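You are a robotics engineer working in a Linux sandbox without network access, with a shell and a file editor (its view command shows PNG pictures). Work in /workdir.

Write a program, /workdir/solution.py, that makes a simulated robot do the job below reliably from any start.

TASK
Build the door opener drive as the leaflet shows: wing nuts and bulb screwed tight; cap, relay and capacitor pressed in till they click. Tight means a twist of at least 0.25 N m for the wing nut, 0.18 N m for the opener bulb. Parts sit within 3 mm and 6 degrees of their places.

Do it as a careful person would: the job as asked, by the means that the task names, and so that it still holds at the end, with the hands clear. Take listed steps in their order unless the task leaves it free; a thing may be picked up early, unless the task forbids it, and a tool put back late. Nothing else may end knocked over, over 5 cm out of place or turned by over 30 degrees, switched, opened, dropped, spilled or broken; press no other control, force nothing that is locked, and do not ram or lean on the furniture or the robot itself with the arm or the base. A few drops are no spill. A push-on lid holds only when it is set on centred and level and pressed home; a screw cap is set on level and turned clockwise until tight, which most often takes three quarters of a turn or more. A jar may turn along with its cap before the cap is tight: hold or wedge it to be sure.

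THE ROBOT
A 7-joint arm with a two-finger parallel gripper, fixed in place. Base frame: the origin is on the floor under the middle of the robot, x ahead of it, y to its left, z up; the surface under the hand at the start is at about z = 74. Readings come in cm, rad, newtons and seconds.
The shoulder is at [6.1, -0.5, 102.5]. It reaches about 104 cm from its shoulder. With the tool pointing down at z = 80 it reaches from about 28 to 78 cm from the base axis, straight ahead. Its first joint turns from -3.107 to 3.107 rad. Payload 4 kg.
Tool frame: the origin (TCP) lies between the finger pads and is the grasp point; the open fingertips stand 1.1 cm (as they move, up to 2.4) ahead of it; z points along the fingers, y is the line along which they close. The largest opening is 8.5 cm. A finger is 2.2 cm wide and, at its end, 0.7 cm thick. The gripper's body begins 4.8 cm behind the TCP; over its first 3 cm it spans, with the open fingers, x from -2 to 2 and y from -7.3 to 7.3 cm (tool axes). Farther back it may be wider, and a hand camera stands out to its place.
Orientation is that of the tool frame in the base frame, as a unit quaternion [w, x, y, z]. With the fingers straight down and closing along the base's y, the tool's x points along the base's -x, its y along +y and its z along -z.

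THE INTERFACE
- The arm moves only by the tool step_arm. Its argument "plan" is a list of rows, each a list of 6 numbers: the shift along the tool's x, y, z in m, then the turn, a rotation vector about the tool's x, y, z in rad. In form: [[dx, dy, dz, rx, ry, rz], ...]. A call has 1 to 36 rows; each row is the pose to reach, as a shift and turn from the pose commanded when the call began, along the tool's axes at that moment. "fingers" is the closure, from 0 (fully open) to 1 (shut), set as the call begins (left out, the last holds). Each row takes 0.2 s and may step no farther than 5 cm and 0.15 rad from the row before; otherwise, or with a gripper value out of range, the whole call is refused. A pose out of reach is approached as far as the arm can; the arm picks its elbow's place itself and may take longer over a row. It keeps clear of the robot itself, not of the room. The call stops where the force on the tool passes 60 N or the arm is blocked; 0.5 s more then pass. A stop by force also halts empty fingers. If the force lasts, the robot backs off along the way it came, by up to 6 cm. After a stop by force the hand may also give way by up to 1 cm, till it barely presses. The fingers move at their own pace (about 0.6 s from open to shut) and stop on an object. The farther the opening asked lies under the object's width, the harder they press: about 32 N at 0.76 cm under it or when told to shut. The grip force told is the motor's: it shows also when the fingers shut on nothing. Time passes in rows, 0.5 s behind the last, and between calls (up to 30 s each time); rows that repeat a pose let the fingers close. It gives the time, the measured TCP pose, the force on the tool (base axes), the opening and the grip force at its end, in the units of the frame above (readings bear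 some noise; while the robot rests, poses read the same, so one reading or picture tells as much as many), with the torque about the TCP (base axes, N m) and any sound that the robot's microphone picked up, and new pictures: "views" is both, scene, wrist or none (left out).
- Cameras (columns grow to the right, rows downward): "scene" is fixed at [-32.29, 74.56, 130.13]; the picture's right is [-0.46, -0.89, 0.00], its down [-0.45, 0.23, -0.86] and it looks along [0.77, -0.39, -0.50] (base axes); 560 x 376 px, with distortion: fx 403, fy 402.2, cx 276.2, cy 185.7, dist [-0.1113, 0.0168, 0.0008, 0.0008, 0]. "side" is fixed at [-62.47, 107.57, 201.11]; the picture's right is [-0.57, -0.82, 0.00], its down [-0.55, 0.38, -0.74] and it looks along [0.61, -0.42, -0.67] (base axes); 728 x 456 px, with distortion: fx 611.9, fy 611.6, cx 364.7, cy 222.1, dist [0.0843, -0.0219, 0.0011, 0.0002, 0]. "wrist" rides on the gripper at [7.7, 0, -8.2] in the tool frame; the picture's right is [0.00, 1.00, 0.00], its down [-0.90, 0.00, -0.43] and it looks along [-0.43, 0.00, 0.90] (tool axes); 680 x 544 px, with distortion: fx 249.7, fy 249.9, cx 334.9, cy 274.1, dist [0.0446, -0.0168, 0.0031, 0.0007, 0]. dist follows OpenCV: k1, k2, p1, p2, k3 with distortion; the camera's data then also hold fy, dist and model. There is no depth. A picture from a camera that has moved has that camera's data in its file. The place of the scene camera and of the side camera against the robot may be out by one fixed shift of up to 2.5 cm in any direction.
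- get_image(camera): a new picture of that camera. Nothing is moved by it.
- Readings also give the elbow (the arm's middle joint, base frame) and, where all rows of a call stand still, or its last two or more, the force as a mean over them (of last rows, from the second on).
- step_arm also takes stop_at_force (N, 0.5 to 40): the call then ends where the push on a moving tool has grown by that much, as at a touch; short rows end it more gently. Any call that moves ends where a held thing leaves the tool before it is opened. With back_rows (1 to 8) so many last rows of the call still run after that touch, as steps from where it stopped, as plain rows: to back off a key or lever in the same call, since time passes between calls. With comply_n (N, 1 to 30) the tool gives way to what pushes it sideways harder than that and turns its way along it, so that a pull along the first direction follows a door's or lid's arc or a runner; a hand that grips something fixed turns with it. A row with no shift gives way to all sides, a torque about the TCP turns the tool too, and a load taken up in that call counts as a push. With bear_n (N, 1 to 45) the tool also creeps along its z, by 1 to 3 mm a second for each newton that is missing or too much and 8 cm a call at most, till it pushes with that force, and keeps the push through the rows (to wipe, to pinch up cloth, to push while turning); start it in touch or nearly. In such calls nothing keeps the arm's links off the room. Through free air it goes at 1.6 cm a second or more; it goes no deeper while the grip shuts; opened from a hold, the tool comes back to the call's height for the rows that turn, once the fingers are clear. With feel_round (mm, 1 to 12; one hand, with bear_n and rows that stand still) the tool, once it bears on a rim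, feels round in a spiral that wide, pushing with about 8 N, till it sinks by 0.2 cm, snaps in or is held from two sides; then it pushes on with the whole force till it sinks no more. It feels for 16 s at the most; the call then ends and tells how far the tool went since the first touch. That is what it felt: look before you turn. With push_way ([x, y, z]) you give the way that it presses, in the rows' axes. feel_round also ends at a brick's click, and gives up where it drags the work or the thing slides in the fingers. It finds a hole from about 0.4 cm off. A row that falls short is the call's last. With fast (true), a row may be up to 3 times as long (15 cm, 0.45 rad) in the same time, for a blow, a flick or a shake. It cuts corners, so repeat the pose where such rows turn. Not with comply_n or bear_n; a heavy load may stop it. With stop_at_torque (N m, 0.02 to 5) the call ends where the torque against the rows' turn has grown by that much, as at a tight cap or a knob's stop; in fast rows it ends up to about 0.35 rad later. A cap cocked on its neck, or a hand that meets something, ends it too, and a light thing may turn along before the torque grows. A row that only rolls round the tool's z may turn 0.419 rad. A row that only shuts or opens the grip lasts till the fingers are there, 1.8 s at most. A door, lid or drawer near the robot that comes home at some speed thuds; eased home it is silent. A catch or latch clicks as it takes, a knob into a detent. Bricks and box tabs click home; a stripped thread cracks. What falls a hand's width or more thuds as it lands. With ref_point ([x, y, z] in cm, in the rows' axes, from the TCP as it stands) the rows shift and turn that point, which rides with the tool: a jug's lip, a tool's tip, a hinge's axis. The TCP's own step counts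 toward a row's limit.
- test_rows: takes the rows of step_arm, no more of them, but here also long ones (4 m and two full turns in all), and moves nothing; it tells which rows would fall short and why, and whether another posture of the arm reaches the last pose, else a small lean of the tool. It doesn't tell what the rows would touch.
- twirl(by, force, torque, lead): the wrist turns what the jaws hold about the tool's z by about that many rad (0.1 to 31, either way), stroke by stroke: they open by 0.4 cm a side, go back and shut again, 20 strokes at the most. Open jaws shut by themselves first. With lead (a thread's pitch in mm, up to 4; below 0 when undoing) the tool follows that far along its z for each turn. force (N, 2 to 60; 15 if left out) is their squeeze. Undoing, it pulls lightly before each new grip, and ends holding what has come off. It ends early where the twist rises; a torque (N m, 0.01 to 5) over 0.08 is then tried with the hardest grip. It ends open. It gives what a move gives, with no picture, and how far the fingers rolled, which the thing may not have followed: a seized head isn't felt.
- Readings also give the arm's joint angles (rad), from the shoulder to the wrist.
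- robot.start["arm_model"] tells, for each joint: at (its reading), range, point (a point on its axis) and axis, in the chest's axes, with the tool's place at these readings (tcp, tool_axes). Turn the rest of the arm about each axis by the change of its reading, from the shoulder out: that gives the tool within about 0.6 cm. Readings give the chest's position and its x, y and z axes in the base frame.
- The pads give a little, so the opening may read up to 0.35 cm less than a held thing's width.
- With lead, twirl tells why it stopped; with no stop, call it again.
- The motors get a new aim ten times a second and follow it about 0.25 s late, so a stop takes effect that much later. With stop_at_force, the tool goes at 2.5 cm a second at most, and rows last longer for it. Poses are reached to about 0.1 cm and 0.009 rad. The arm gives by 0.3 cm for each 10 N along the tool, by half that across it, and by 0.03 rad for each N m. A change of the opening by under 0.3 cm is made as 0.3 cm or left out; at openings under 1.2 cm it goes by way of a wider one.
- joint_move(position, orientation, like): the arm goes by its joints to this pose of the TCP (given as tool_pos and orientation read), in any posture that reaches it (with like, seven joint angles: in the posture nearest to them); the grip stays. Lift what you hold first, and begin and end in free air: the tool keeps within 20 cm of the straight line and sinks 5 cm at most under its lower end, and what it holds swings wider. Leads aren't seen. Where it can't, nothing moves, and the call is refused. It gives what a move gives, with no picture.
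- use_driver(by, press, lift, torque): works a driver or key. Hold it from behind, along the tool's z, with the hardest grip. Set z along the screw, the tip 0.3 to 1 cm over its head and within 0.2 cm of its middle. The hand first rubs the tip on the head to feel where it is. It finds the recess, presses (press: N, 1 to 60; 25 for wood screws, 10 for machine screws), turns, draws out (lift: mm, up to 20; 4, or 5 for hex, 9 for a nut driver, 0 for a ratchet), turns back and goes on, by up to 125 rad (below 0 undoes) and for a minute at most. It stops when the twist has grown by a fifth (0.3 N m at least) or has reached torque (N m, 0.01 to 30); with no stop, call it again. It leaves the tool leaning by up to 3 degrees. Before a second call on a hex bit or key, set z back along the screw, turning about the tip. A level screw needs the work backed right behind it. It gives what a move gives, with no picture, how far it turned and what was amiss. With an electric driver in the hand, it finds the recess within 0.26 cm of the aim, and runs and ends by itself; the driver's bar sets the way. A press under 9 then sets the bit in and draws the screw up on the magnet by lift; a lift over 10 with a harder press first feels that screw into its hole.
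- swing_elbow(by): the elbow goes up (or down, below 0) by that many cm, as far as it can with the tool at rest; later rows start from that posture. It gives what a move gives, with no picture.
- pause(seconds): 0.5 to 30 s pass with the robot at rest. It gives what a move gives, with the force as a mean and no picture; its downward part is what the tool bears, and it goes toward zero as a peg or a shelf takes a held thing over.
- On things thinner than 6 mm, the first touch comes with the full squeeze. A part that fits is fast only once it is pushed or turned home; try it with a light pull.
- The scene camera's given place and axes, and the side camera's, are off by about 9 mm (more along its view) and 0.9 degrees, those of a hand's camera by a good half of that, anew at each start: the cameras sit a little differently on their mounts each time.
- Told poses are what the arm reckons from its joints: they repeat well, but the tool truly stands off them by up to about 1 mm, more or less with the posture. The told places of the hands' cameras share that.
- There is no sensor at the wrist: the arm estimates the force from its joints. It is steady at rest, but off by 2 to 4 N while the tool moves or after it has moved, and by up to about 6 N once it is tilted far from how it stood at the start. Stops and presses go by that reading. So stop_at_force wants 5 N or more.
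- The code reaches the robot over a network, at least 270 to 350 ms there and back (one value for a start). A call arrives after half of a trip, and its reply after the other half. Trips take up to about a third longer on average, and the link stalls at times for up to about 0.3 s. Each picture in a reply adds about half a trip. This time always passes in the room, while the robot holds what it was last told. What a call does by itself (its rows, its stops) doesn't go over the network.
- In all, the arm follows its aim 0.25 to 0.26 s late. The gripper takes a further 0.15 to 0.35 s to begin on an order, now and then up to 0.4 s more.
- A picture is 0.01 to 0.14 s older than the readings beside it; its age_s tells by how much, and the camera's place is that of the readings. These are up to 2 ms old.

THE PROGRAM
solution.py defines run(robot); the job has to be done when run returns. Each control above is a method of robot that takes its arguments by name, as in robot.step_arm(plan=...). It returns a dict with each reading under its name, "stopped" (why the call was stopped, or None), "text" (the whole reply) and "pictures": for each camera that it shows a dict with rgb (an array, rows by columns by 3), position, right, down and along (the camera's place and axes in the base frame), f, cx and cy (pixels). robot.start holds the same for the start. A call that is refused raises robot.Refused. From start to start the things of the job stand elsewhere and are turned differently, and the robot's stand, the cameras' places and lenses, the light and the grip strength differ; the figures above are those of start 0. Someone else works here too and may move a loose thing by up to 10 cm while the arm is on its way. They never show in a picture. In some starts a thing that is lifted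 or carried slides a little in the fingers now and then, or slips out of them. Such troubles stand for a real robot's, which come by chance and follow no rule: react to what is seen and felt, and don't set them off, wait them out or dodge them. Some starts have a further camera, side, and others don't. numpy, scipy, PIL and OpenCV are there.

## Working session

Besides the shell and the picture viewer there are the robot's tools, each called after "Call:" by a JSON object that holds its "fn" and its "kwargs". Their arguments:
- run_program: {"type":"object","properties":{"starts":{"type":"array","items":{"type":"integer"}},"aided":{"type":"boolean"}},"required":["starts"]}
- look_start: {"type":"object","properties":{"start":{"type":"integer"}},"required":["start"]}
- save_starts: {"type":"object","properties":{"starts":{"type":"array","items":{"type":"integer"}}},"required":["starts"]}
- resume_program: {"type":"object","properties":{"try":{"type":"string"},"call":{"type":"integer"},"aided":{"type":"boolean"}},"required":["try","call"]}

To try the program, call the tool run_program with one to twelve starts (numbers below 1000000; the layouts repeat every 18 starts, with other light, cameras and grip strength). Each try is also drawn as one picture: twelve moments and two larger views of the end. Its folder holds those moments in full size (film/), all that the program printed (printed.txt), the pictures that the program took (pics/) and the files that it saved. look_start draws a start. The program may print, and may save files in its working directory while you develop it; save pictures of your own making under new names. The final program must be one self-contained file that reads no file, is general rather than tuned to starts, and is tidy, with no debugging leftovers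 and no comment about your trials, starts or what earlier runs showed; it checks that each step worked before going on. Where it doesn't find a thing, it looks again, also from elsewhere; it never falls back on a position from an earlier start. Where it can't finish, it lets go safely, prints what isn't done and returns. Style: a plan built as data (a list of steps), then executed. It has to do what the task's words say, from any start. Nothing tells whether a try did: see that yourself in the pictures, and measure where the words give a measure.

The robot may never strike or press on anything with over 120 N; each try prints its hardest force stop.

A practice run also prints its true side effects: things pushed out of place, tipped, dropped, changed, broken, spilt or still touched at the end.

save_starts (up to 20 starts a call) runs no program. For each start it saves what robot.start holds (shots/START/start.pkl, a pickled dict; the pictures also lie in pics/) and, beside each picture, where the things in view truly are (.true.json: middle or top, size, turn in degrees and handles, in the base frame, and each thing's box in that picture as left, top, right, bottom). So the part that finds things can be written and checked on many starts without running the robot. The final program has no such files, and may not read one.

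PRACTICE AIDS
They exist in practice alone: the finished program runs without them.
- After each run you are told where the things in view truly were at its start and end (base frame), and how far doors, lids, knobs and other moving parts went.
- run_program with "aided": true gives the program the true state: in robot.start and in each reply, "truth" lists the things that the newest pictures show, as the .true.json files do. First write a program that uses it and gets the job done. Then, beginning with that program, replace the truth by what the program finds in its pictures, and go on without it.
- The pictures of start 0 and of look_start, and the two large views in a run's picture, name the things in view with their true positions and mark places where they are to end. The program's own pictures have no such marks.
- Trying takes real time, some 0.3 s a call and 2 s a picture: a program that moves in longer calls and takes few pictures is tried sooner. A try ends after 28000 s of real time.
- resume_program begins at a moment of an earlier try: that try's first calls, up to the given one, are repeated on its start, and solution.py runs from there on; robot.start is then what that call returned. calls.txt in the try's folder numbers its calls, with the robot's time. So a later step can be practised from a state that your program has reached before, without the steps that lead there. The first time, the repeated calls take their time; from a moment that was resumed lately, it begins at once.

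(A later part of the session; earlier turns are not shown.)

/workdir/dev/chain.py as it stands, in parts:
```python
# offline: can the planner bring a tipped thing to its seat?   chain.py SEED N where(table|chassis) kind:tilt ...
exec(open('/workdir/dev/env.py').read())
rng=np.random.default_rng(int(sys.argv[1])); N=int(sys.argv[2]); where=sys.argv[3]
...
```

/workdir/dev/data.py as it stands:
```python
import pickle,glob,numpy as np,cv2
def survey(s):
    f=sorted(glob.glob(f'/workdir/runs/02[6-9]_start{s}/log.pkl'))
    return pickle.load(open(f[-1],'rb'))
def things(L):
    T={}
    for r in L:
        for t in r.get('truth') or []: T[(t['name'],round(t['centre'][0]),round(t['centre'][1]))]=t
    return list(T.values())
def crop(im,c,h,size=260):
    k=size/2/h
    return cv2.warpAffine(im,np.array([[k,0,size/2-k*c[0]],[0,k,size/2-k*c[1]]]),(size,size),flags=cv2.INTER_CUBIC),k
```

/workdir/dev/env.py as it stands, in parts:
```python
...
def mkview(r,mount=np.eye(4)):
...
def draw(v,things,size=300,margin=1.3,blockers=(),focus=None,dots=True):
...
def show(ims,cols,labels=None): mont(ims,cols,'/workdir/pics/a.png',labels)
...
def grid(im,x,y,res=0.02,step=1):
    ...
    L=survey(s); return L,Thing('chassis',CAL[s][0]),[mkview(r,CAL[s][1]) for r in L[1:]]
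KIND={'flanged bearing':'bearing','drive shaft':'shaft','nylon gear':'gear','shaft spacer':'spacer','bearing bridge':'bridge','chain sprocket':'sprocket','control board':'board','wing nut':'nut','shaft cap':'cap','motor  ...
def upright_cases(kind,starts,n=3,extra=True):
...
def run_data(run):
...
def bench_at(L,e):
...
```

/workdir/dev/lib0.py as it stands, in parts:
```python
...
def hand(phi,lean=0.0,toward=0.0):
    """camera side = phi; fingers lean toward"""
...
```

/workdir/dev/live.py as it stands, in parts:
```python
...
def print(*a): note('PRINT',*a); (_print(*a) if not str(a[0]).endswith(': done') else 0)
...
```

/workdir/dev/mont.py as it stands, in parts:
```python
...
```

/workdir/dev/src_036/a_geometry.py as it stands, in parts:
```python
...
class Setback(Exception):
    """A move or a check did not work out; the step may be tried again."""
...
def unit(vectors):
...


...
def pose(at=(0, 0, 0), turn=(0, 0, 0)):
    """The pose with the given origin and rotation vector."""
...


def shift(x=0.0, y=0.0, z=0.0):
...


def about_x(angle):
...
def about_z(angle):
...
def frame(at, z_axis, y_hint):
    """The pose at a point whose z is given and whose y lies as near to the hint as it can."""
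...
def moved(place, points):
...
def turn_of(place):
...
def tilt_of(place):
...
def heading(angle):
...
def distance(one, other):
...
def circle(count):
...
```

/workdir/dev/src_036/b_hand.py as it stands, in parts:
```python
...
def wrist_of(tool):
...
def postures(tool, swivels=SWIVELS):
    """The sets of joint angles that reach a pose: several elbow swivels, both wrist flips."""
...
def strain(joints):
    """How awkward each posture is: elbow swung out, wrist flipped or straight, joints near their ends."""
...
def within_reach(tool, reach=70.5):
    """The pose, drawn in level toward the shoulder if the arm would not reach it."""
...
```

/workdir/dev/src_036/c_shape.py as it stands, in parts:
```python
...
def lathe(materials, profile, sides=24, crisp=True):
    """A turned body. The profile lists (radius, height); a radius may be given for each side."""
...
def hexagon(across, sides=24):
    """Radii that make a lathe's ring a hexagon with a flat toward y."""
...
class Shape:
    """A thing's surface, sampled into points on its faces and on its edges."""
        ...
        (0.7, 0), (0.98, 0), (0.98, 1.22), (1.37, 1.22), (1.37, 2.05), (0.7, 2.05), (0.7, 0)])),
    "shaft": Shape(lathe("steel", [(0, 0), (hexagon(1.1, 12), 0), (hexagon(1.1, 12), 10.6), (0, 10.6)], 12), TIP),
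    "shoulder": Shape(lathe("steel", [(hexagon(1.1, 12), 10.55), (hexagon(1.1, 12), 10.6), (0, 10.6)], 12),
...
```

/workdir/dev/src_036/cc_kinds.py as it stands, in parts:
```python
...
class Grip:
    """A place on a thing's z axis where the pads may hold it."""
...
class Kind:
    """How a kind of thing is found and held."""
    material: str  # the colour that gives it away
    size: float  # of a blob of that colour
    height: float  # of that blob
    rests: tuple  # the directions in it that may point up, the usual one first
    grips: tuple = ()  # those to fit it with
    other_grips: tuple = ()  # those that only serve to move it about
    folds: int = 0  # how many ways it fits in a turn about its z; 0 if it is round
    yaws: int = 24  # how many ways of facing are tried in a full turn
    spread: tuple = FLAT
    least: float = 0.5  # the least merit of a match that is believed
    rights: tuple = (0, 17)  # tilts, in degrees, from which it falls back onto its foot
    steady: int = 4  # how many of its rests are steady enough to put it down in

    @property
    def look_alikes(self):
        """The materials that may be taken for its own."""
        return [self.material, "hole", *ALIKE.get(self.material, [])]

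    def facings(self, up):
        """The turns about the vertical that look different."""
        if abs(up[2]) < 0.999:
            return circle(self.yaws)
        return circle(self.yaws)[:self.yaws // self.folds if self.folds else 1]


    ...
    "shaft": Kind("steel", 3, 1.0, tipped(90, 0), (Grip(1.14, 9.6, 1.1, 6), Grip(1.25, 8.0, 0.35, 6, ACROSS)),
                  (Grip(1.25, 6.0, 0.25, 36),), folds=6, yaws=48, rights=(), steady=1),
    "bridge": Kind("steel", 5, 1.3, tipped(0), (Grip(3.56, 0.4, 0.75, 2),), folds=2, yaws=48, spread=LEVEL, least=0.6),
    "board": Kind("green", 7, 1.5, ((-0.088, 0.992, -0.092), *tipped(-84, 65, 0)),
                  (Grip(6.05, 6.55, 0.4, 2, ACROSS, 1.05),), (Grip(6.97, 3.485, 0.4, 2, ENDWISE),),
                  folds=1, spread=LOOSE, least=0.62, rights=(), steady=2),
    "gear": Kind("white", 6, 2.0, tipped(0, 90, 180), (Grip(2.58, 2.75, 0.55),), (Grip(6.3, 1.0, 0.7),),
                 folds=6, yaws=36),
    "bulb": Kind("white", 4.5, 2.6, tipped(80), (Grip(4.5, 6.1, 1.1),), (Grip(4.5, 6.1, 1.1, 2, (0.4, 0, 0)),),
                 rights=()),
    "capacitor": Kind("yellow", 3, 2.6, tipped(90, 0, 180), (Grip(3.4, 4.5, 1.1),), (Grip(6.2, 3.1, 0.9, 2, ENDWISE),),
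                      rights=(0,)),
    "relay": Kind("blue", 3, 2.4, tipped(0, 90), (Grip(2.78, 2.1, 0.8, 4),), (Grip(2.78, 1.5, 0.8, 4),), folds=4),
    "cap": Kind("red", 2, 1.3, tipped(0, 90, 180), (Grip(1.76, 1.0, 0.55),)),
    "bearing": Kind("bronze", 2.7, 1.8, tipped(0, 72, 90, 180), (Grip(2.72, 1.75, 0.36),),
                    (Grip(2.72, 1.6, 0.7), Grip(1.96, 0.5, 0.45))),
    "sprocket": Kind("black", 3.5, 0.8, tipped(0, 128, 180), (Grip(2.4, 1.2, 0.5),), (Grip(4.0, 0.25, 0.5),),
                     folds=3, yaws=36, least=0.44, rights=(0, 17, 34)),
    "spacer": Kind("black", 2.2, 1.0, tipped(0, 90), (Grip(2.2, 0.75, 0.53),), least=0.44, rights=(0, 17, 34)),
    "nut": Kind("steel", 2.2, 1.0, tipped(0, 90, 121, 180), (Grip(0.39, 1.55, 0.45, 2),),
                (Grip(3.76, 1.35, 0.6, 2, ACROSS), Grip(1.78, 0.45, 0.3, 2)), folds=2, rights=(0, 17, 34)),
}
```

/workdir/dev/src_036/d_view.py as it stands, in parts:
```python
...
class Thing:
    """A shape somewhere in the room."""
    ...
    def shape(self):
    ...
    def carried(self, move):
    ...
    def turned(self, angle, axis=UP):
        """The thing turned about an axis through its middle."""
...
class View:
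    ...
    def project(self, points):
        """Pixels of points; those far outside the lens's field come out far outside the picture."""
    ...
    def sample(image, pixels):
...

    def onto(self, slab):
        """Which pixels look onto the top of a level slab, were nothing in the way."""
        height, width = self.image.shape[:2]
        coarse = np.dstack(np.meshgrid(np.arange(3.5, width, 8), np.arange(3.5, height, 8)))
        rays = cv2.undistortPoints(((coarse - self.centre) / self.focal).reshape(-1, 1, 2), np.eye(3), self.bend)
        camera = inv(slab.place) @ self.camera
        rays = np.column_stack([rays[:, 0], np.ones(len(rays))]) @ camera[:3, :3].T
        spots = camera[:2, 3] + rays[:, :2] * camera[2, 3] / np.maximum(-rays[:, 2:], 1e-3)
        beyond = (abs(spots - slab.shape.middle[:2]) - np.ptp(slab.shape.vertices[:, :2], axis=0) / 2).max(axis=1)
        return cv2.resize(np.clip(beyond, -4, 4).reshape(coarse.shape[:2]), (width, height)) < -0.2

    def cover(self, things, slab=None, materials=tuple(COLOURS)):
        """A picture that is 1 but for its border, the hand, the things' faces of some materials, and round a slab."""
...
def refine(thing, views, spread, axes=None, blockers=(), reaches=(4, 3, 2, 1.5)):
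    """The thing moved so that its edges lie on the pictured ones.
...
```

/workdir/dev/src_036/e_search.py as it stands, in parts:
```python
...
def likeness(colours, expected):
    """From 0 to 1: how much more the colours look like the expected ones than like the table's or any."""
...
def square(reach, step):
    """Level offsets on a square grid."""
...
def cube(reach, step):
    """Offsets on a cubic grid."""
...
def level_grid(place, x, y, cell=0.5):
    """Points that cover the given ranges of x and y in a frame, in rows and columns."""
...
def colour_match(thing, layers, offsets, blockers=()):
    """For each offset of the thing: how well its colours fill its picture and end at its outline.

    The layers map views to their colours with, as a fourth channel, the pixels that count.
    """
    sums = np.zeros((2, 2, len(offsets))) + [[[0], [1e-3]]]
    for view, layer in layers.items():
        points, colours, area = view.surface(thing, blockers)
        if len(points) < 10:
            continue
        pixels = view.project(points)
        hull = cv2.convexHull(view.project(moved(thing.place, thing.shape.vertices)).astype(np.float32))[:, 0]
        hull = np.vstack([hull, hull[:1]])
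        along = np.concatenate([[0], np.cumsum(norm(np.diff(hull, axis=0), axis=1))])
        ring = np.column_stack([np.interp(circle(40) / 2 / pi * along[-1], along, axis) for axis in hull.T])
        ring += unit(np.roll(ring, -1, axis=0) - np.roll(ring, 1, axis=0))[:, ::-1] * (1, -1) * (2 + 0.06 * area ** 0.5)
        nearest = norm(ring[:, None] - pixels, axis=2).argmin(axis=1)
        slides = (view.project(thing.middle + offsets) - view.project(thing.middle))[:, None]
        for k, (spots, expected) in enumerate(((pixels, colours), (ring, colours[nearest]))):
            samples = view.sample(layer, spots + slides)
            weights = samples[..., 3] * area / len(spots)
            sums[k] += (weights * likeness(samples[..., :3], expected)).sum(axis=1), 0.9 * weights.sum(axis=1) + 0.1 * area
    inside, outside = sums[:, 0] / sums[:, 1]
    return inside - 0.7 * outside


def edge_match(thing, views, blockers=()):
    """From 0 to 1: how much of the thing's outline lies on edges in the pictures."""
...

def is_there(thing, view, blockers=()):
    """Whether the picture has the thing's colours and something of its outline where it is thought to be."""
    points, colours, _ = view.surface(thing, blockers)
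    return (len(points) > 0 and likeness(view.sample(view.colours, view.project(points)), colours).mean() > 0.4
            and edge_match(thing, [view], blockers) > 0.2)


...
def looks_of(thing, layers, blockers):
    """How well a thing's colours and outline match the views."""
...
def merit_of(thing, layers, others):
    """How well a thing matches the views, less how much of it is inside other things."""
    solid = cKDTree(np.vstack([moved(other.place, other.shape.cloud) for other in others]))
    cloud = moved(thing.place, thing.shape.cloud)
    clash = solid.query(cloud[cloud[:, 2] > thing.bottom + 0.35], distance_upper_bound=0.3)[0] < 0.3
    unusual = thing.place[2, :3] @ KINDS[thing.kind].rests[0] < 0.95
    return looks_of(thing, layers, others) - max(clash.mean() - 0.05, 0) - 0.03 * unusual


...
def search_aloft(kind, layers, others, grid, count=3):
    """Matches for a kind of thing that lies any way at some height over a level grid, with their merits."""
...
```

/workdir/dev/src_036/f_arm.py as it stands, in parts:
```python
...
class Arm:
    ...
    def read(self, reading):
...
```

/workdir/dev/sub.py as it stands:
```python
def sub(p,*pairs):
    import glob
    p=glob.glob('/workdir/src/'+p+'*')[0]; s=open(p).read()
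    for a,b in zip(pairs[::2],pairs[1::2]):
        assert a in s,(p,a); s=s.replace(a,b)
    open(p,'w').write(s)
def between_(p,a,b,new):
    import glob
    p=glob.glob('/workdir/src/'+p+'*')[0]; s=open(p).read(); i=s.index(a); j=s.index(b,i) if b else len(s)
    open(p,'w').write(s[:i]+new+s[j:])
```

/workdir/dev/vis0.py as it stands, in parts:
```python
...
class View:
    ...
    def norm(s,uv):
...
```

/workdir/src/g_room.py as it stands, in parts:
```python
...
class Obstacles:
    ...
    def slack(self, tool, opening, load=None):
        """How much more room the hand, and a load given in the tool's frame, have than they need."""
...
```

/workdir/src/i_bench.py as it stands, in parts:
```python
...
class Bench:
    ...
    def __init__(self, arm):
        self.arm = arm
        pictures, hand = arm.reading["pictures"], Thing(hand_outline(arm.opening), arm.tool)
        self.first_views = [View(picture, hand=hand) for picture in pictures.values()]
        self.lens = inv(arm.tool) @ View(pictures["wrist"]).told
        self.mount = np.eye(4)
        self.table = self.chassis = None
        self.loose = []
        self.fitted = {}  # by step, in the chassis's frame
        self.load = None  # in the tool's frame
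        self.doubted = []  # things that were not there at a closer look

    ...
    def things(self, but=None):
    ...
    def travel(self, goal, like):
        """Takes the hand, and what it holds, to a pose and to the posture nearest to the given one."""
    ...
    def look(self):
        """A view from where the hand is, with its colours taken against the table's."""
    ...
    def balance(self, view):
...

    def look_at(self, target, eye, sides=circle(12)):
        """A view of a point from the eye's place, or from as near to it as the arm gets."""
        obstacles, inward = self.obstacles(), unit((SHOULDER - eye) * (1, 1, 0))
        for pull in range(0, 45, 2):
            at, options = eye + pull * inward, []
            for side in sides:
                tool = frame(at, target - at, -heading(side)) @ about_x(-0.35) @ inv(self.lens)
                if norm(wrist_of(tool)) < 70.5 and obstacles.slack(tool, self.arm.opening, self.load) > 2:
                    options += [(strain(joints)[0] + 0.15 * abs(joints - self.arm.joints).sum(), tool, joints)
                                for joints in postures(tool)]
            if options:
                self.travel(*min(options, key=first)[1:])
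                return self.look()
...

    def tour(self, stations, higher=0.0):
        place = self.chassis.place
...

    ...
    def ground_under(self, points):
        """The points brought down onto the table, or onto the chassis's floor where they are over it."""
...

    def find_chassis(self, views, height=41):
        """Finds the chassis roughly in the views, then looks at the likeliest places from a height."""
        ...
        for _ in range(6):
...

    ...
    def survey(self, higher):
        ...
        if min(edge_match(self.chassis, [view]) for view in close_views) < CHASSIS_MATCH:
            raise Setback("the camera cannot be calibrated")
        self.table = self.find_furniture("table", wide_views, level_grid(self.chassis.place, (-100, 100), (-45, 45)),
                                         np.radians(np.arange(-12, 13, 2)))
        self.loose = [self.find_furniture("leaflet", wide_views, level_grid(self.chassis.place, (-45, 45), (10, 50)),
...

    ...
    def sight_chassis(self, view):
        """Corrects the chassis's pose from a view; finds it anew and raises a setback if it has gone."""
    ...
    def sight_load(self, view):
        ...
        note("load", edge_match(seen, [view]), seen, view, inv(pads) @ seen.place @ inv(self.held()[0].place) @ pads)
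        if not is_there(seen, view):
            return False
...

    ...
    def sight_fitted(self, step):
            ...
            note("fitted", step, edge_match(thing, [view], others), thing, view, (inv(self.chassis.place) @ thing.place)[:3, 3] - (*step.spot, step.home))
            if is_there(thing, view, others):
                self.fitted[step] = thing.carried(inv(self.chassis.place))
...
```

View /workdir/pics/a.png

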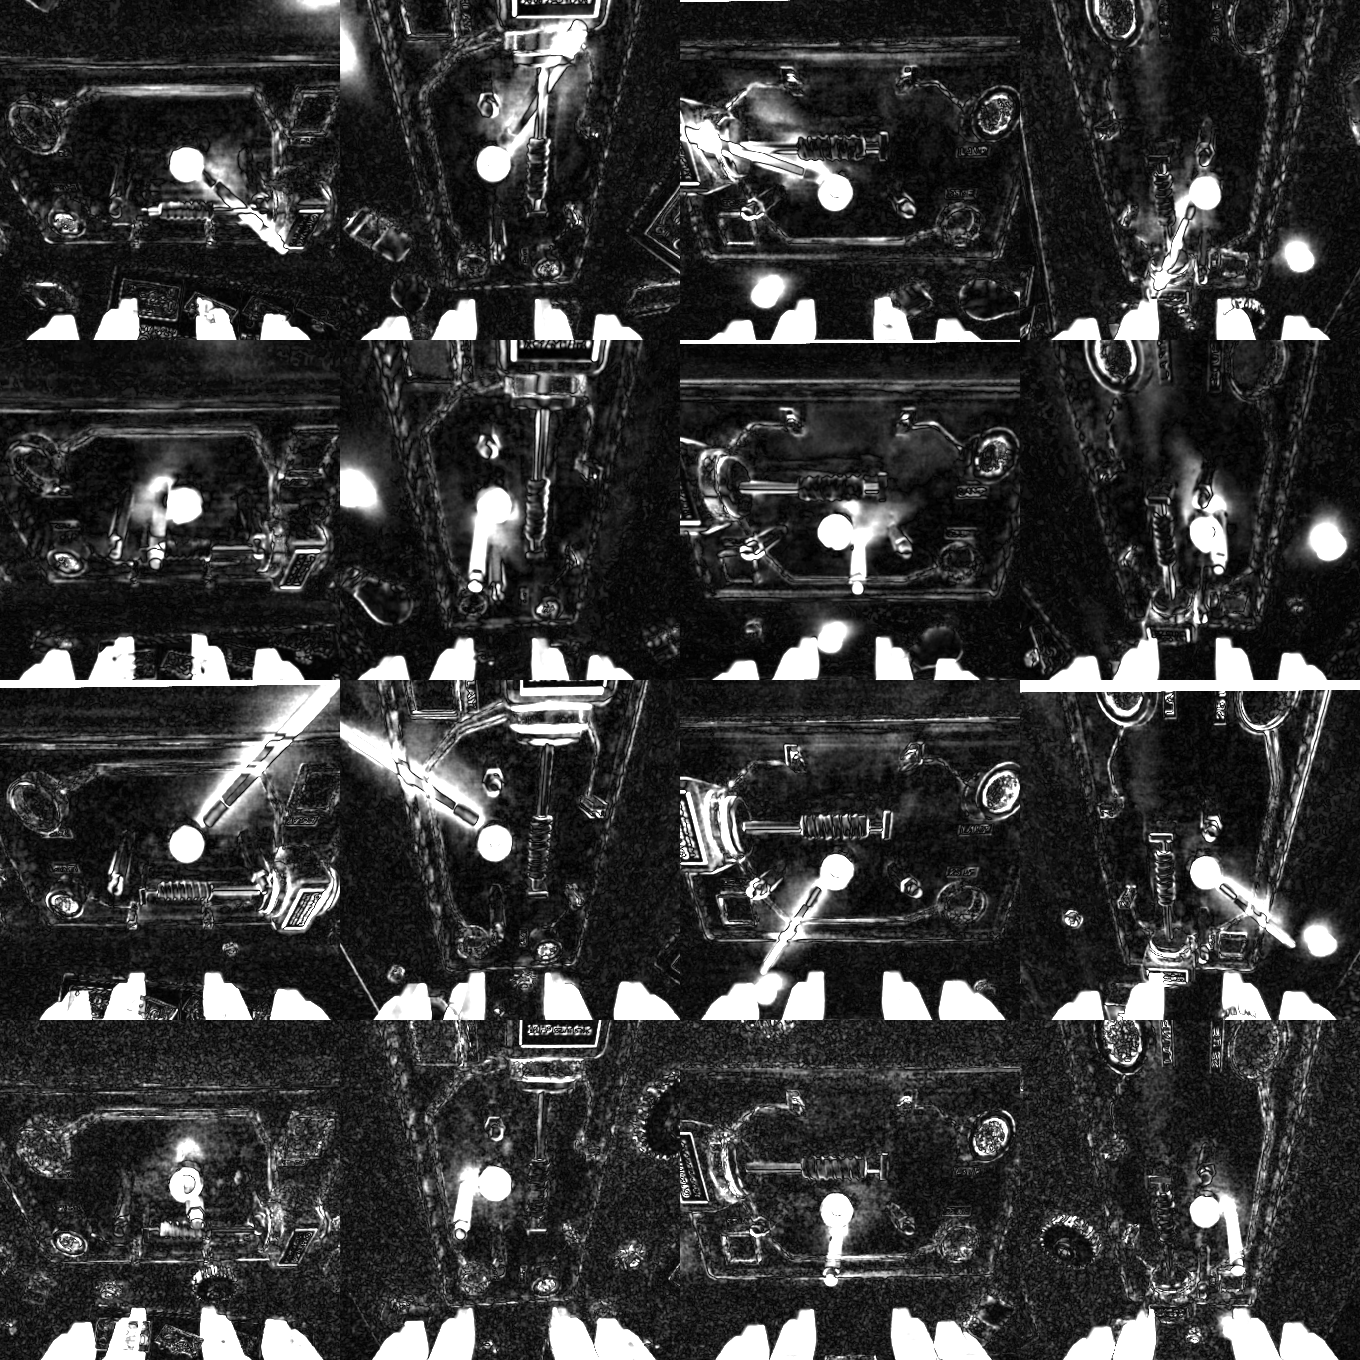

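```bash
cd /workdir; cat > /tmp/e.py <<'E'
exec(open('/workdir/dev/sub.py').read())
sub('c_shape','''    "shaft": Shape(lathe("steel", [(0, 0), (hexagon(1.1, 12), 0), (hexagon(1.1, 12), 10.6), (0, 10.6)], 12), TIP),''',
'''    "shaft": Shape(lathe("steel", [(0, 0), (0.5, 0), (0.61, 0.12), (0.61, 2.45), (0.5, 2.45)], 12),
                   lathe("steel", [(hexagon(1.1, 12), 2.45), (hexagon(1.1, 12), 10.6), (0, 10.6)], 12), TIP),''')
sub('d_view','''    def onto(self, slab):''','''    def changed(self, before, points, points_before):
        """Which pixels differ from an earlier view from the same place, which is laid over this one by some points."""
        warp = cv2.findHomography(before.project(points_before), self.project(points))[0]
        old = cv2.warpPerspective(np.dstack([before.colours, before.cover([])]), warp, self.image.shape[1::-1])
        both, old = old[..., 3] > 0.99, old[..., :3].copy()
        old += np.median((self.colours - old)[both], axis=0)
        excess = self.colours - np.clip(self.colours, cv2.erode(old, np.ones((3, 3))), cv2.dilate(old, np.ones((3, 3))))
        return both & (norm(cv2.GaussianBlur(excess, (0, 0), 1) / (0.06, 0.08, 0.03), axis=2) > 1)

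    def onto(self, slab):''')
sub('e_search','''    The layers map views to their colours with, as a fourth channel, the pixels that count.
''','''    The layers map views to their colours with, as a fourth channel, the pixels that count;
    or to None, if only a view's edges are of use.
''','''        if len(points) < 10:
            continue''','''        if layer is None or len(points) < 10:
            continue''',
'''def is_there(thing, view, blockers=()):
    """Whether the picture has the thing's colours and something of its outline where it is thought to be."""''',
'''def is_there(thing, view, share, blockers=()):
    """Whether the picture has the thing's colours and a share of its usual outline where it is thought to be."""''',
'''edge_match(thing, [view], blockers) > 0.2)''','''edge_match(thing, [view], blockers) > share * KINDS[thing.kind].clarity)''',
'''    """How well a thing matches the views, less how much of it is inside other things."""''','''    """How well a thing matches the views, less how much of it is inside other things or the table."""''',
'''    return looks_of(thing, layers, others) - max(clash.mean() - 0.05, 0) - 0.03 * unusual''',
'''    sunk = max(TABLE_HEIGHT - 0.4 - thing.bottom, 0)
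    return looks_of(thing, layers, others) - max(clash.mean() - 0.05, 0) - 0.2 * sunk - 0.03 * unusual''')
sub('cc_kinds','''    rights: tuple''','''    clarity: float = 0.45  # how much of its outline a close view usually shows
    rights: tuple''',
'''folds=6, yaws=48, rights=(), steady=1)''','''folds=6, yaws=48, clarity=0.5, rights=(), steady=1)''',
'''spread=LEVEL, least=0.6)''','''spread=LEVEL, least=0.6,
                   clarity=0.7)''',
'''least=0.62, rights=(), steady=2)''','''least=0.62, clarity=0.7, rights=(), steady=2)''',
'''folds=6, yaws=36),''','''folds=6, yaws=36, clarity=0.5),''',
'''                 rights=()),''','''                 clarity=0.7, rights=()),''',
'''                      rights=(0,)),''','''                      clarity=0.65, rights=(0,)),''',
'''(Grip(2.78, 1.5, 0.8, 4),), folds=4),''','''(Grip(2.78, 1.5, 0.8, 4),), folds=4,
                  clarity=0.65),''',
'''(Grip(1.76, 1.0, 0.55),)),''','''(Grip(1.76, 1.0, 0.55),), clarity=0.6),''',
'''Grip(1.96, 0.5, 0.45))),''','''Grip(1.96, 0.5, 0.45)), clarity=0.68),''',
'''least=0.44, rights=(0, 17, 34)),
    "nut"''','''least=0.44, clarity=0.4,
                   rights=(0, 17, 34)),
    "nut"''',
'''folds=2, rights=(0, 17, 34)),''','''folds=2, clarity=0.4, rights=(0, 17, 34)),''')
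between_('i_bench','    def look_at(','    def tour(','''    def look_from(self, tools):
        """A view from the handiest of some poses of the hand, or None if it can be in none of them."""
        arm, obstacles = self.arm, self.obstacles()
        options = [(strain(joints)[0] + 0.15 * abs(joints - arm.joints).sum(), tool, joints) for tool in tools
                   if norm(wrist_of(tool)) < 70.5 and obstacles.slack(tool, arm.opening, self.load) > 2
                   for joints in postures(tool)]
        if not options:
            return None
        self.travel(*min(options, key=first)[1:])
        return self.look()

    def look_at(self, target, eye, sides=circle(12)):
        """A view of a point from the eye's place, or from as near to it as the arm gets."""
        for at in eye + np.arange(0, 45, 2)[:, None] * unit((SHOULDER - eye) * (1, 1, 0)):
            view = self.look_from(frame(at, target - at, -heading(side)) @ about_x(-0.35) @ inv(self.lens) for side in sides)
            if view:
                return view
        raise Setback("there is no place to look from")

''')
sub('i_bench','''    def find_chassis(self''','''    def changes(self, materials):
        """Layers of the survey's close views, taken anew, in which all that has stayed the same looks like the table."""
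        layers, plane = {}, square(8, 8) + 1.5 * UP
        for surveyed, before in self.baseline:
            view = self.look_from([within_reach(self.chassis.place @ inv(surveyed) @ before.hand.place, 70.4)])
            if view:
                self.sight_chassis(view)
                layers[view] = np.dstack([view.colours, view.cover(self.things()[2:], self.table, materials)])
                same = ~view.changed(before, moved(self.chassis.place, plane), moved(surveyed, plane))
                layers[view][same, :3] = COLOURS["table"][:3]
        return layers

    def find_chassis(self''',
'''        self.doubted = []''','''        self.baseline = []  # close views of the empty chassis, each with the pose that the chassis had
        self.doubted = []''',
'''            raise Setback("the camera cannot be calibrated")
''','''            raise Setback("the camera cannot be calibrated")
        self.baseline = [(self.chassis.place, view) for view in close_views]
''','if not is_there(seen, view):','if not is_there(seen, view, 0.5):','if is_there(thing, view, others):','if is_there(thing, view, 0.68, others):')
E
python /tmp/e.py; cat > /tmp/t.py <<'E'
exec(open('/workdir/dev/env.py').read())
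IM=[]
for run in ('036_start0','036_start3','036_start4','036_start6'):
  L,E=run_data(run); e=[e for e in E if e['tag']=='find' and 'shaft' in e['text']][0]; B,_,_=bench_at(L,e); B.loose=[t for t in B.loose if t.kind!='shaft']
  V=[mkview(r,B.mount) for r in L[1:70]]; f=[e for e in E if e['tag']=='find'][0]; n=f['pic']; layers={}; plane=square(8,8)+1.5*UP
  for k in range(n-4,n):
    a=V[k]; j=min(range(n+3,len(V)),key=lambda j:distance(a.camera,V[j].camera)+10*norm(turn_of(inv(a.camera)@V[j].camera))); b=V[j]; B.balance(b)
    layers[b]=np.dstack([b.colours,b.cover(B.things()[2:],B.table,KINDS['shaft'].look_alikes)])
    same=~b.changed(a,moved(B.chassis.place,plane),moved(f['chassis'][1],plane)); layers[b][same,:3]=COLOURS['table'][:3]
  c=[t for t in b.reading['truth'] if t['name']=='drive shaft'][0]; t0=time.time()
  fits=search_aloft('shaft',layers,B.things(),level_grid(B.chassis.place,(-20,20),(-13,13)))
  print(run,c['tilt'],round(time.time()-t0),[(round(m,2),(t.middle-c['centre']).round(1).tolist(),round(np.degrees(tilt_of(t.place)))) for m,t in fits])
  t=max(fits,key=first)[1]
  for v in layers:
    v.rgb=np.where((layers[v][...,0]==0)[...,None],v.rgb//4,v.rgb); IM.append(draw(v,t,330,1.3,focus=np.array(c['centre'])+cube(4,4)))
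show(IM,4)
E
python /tmp/t.py
```

```text
036_start0 48 8 [(np.float64(-0.2), [-0.3, -0.0, -2.6], 44), (np.float64(-0.41), [-0.9, 0.9, -2.8], 19), (np.float64(0.4), [-0.2, 0.5, 1.1], 58)]
036_start3 0 8 [(np.float64(0.1), [1.2, 1.5, -2.2], 27), (np.float64(-0.25), [0.9, 0.7, -4.1], 38), (np.float64(0.48), [0.0, -0.0, 0.0], 0)]
036_start4 81 7 [(np.float64(0.45), [0.2, -0.2, 0.8], 92), (np.float64(0.49), [-1.0, -0.1, 0.2], 81), (np.float64(0.32), [4.0, 10.9, 4.8], 37)]
036_start6 0 9 [(np.float64(0.21), [-0.0, 0.1, -2.0], 154), (np.float64(0.3), [0.8, 0.6, -0.6], 21), (np.float64(0.21), [-0.3, -0.4, -1.5], 10)]
```

View /workdir/pics/a.png

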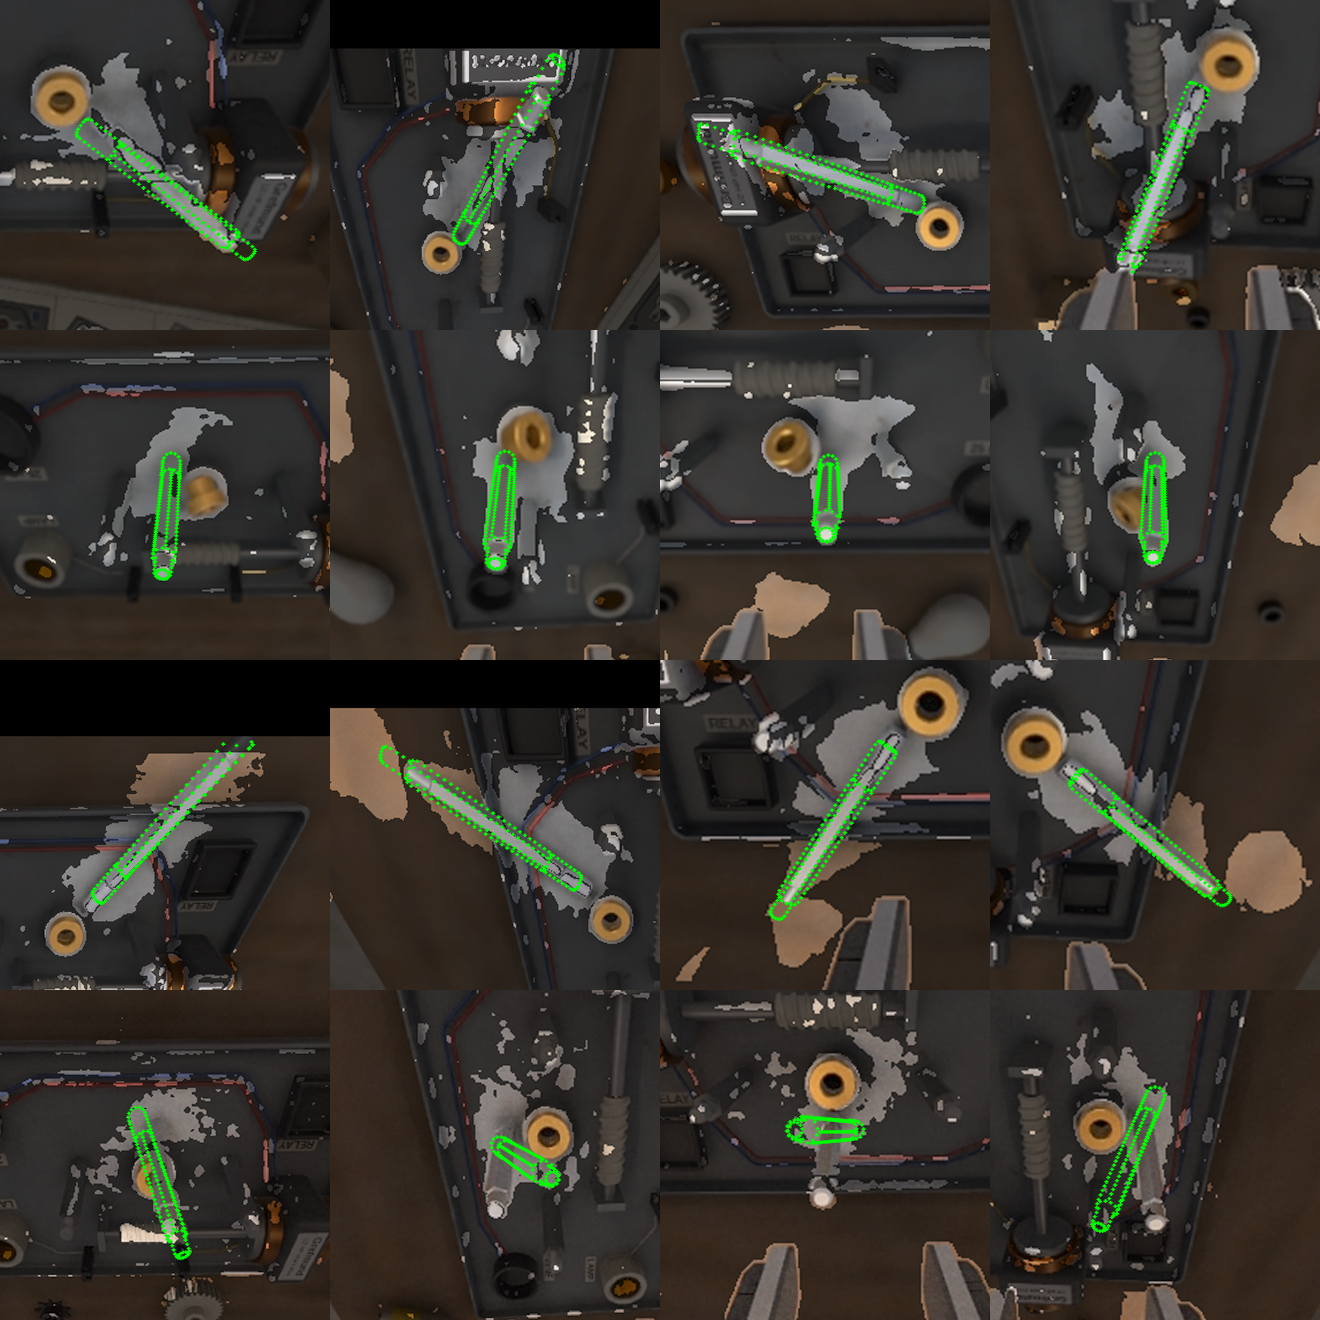

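```bash
cd /workdir; sed -i 's/(0.06, 0.08, 0.03), axis=2/(0.09, 0.1, 0.04), axis=2/' src/d_view.py; cat > /tmp/t.py <<'E'
exec(open('/workdir/dev/env.py').read())
def grain(view, layer):
    dx, dy = (cv2.Sobel(view.colours[..., 0], -1, *order) / 8 for order in ((1, 0), (0, 1)))
    steel = cv2.dilate(likeness(layer[..., :3], np.array(COLOURS["steel"], np.float32)), np.ones((3, 3)))
    weight = layer[..., 3] * steel / (dx * dx + dy * dy + 0.035 ** 2)
    return cv2.GaussianBlur(np.dstack([dy * dy - dx * dx, -2 * dx * dy]) * weight[..., None], (0, 0), 3.5)
def rods(layers, others, grid, count=4):
    grains = {view: grain(view, layer) for view, layer in layers.items()}
    feet, found = grid.reshape(-1, 3), []
    for tilt in np.linspace(0, pi / 2, 16):
        for side in circle(max(round(60 * sin(tilt)), 1)):
            axis = UP * cos(tilt) + heading(side) * sin(tilt)
            points, score = feet + (0.6 * sin(tilt) * UP + np.linspace(1, 11, 6)[:, None] * axis)[:, None], 0
            for view, image in grains.items():
                pixels = view.project(points)
                u, v = (pixels[-1] - pixels[0]).T
                score += (view.sample(image, pixels).mean(axis=0) * np.c_[u * u - v * v, 2 * u * v]).sum(axis=1) / (u * u + v * v + 400)
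            found.append((score.max(), frame(feet[score.argmax()] + 0.6 * sin(tilt) * UP, axis, heading(side + pi / 2))))
    out = []
    for s, p in sorted(found, key=first, reverse=True):
        t = Thing("shaft", p)
        if len(out) < count and all(norm(t.middle - o.middle) > 1.5 for _, o in out): out.append((s, t))
    return out
def rod_fit(t,layers,others):
    t=refine(t,layers,FREE,blockers=others,reaches=(7,5,3,2))
    fits=[]
    for flip,slide,spin in itertools.product((0,pi),np.arange(-1.5,1.6,0.5),(0,pi/6)):
        g=replace(t,place=t.place@shift(z=slide)@about_z(spin)).turned(flip,t.place[:3,0]); g=refine(g,layers,FREE,blockers=others,reaches=(3,2,1.5)); fits.append((merit_of(g,layers,others),g))
    return max(fits,key=first)
IM=[]
for run in ('036_start0','036_start3','036_start4','036_start6'):
  L,E=run_data(run); e=[e for e in E if e['tag']=='find' and 'shaft' in e['text']][0]; B,_,_=bench_at(L,e); B.loose=[t for t in B.loose if t.kind!='shaft']
  V=[mkview(r,B.mount) for r in L[1:70]]; f=[e for e in E if e['tag']=='find'][0]; n=f['pic']; layers={}; plane=square(8,8)+1.5*UP
  for k in range(n-4,n):
    a=V[k]; j=min(range(n+3,len(V)),key=lambda j:distance(a.camera,V[j].camera)+10*norm(turn_of(inv(a.camera)@V[j].camera))); b=V[j]; B.balance(b)
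    layers[b]=np.dstack([b.colours,b.cover(B.things()[2:],B.table,KINDS['shaft'].look_alikes)])
    same=~b.changed(a,moved(B.chassis.place,plane),moved(f['chassis'][1],plane)); layers[b][same,:3]=COLOURS['table'][:3]
  c=[t for t in b.reading['truth'] if t['name']=='drive shaft'][0]; t0=time.time()
  fits=rods(layers,B.things(),B.ground_under(level_grid(B.chassis.place,(-22,22),(-16,16),0.7)))
  pr=lambda:print(run,c['tilt'],round(time.time()-t0),[(round(float(m),2),(t.middle-c['centre']).round(1).tolist(),round(np.degrees(tilt_of(t.place)))) for m,t in fits]); pr()
  fits=[rod_fit(t,layers,B.things()) for m,t in fits]; pr()
  t=max(fits,key=first)[1]; print(edge_match(t,layers,B.things()))
  for v in layers:
    IM.append(draw(v,t,330,1.3,focus=np.array(c['centre'])+cube(4,4)))
show(IM,4)
E
python /tmp/t.py
```

```text
036_start0 48 2 [(1.51, [0.5, -0.1, 0.1], 48), (1.31, [-0.6, 2.2, 0.9], 36), (1.27, [0.6, -0.6, -1.3], 66), (1.24, [-0.0, 0.6, 1.4], 24)]
036_start0 48 9 [(0.47, [-0.4, 1.0, 0.8], 131), (0.38, [-0.6, 2.0, 0.9], 141), (0.32, [-0.0, 0.2, -0.6], 57), (0.32, [0.1, -0.0, 0.6], 29)]
0.5339468055115466
036_start3 0 2 [(0.8, [-0.5, -0.0, 0.1], 6), (0.69, [-0.3, 8.1, -1.9], 54), (0.66, [-0.4, 7.3, -5.3], 90), (0.6, [0.5, 6.0, -4.1], 78)]
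036_start3 0 9 [(0.44, [-0.2, 0.3, 0.1], 5), (0.12, [0.4, 7.7, -1.5], 126), (0.1, [-1.2, 9.3, -5.4], 90), (0.19, [1.9, 4.7, -4.9], 79)]
0.3652981300253665
036_start4 81 3 [(1.86, [-0.4, 0.1, -0.3], 84), (1.52, [-0.1, 0.0, 1.5], 66), (1.45, [1.1, 0.3, 0.5], 72), (1.38, [0.9, 0.2, -1.3], 90)]
036_start4 81 9 [(0.57, [0.1, 0.1, 0.0], 81), (0.33, [1.1, 0.1, 0.5], 110), (0.41, [0.1, 0.2, -0.1], 98), (0.39, [0.2, 0.3, -0.3], 94)]
0.7148608857218887
036_start6 0 2 [(0.7, [-0.6, 0.4, 0.1], 6), (0.47, [-1.4, -4.5, -4.1], 78), (0.46, [-1.8, -5.1, -5.7], 90), (0.43, [0.1, -6.4, -4.5], 78)]
036_start6 0 9 [(0.34, [-0.5, 0.3, -0.6], 177), (0.26, [-2.1, -3.8, -4.4], 91), (-0.14, [-1.8, -4.5, -5.8], 100), (0.14, [-0.9, -5.0, -4.4], 107)]
0.33996784846599404
```

```bash
cd /workdir; python - <<'E'
s=open('/tmp/t.py').read()
i=s.index('def rod_fit'); j=s.index('IM=[]')
s=s[:i]+'''def rod_fit(t,layers,others):
    best, chance = (0,t), np.random.default_rng(SEED)
    for k in range(80):
        t=best[1]; axes=t.place@shift(*t.shape.middle); j=chance.normal(0,(0.2,0.2,0.5,0.04,0.04,0.3))
        g=t.carried(axes@pose(j[:3],j[3:])@about_x(pi*(k%3==2))@inv(axes))
        g=refine(g,layers,FREE,blockers=others,reaches=(4,2.5,1.5))
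        best=max(best,(merit_of(g,layers,others),g),key=first)
    return best
'''+s[j:]
s=s.replace("  fits=[rod_fit(t,layers,B.things()) for m,t in fits]; pr()","  t=fits[0][1]; fits=[]\n  for SEED in range(3): fits.append(rod_fit(t,layers,B.things()))\n  pr()")
open('/tmp/t.py','w').write(s)
E
python /tmp/t.py
```

```text
036_start0 48 2 [(1.51, [0.5, -0.1, 0.1], 48), (1.31, [-0.6, 2.2, 0.9], 36), (1.27, [0.6, -0.6, -1.3], 66), (1.24, [-0.0, 0.6, 1.4], 24)]
036_start0 48 17 [(0.53, [-0.1, 0.0, -0.0], 48), (0.53, [-0.1, 0.0, -0.0], 48), (0.52, [-0.1, 0.0, 0.0], 48)]
0.6460631793508022
036_start3 0 3 [(0.8, [-0.5, -0.0, 0.1], 6), (0.69, [-0.3, 8.1, -1.9], 54), (0.66, [-0.4, 7.3, -5.3], 90), (0.6, [0.5, 6.0, -4.1], 78)]
036_start3 0 17 [(0.54, [0.1, -0.1, 0.1], 0), (0.54, [0.1, -0.0, 0.1], 0), (0.54, [0.1, -0.0, 0.0], 0)]
0.49914317970407124
036_start4 81 3 [(1.86, [-0.4, 0.1, -0.3], 84), (1.52, [-0.1, 0.0, 1.5], 66), (1.45, [1.1, 0.3, 0.5], 72), (1.38, [0.9, 0.2, -1.3], 90)]
036_start4 81 16 [(0.57, [0.1, 0.1, 0.0], 81), (0.57, [0.1, 0.1, 0.0], 81), (0.57, [0.1, 0.1, 0.0], 81)]
0.7128566911375962
036_start6 0 2 [(0.7, [-0.6, 0.4, 0.1], 6), (0.47, [-1.4, -4.5, -4.1], 78), (0.46, [-1.8, -5.1, -5.7], 90), (0.43, [0.1, -6.4, -4.5], 78)]
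036_start6 0 16 [(0.59, [-0.1, 0.1, 0.0], 0), (0.59, [-0.1, 0.1, 0.0], 0), (0.59, [-0.0, 0.1, 0.0], 0)]
0.6169263247519235
```

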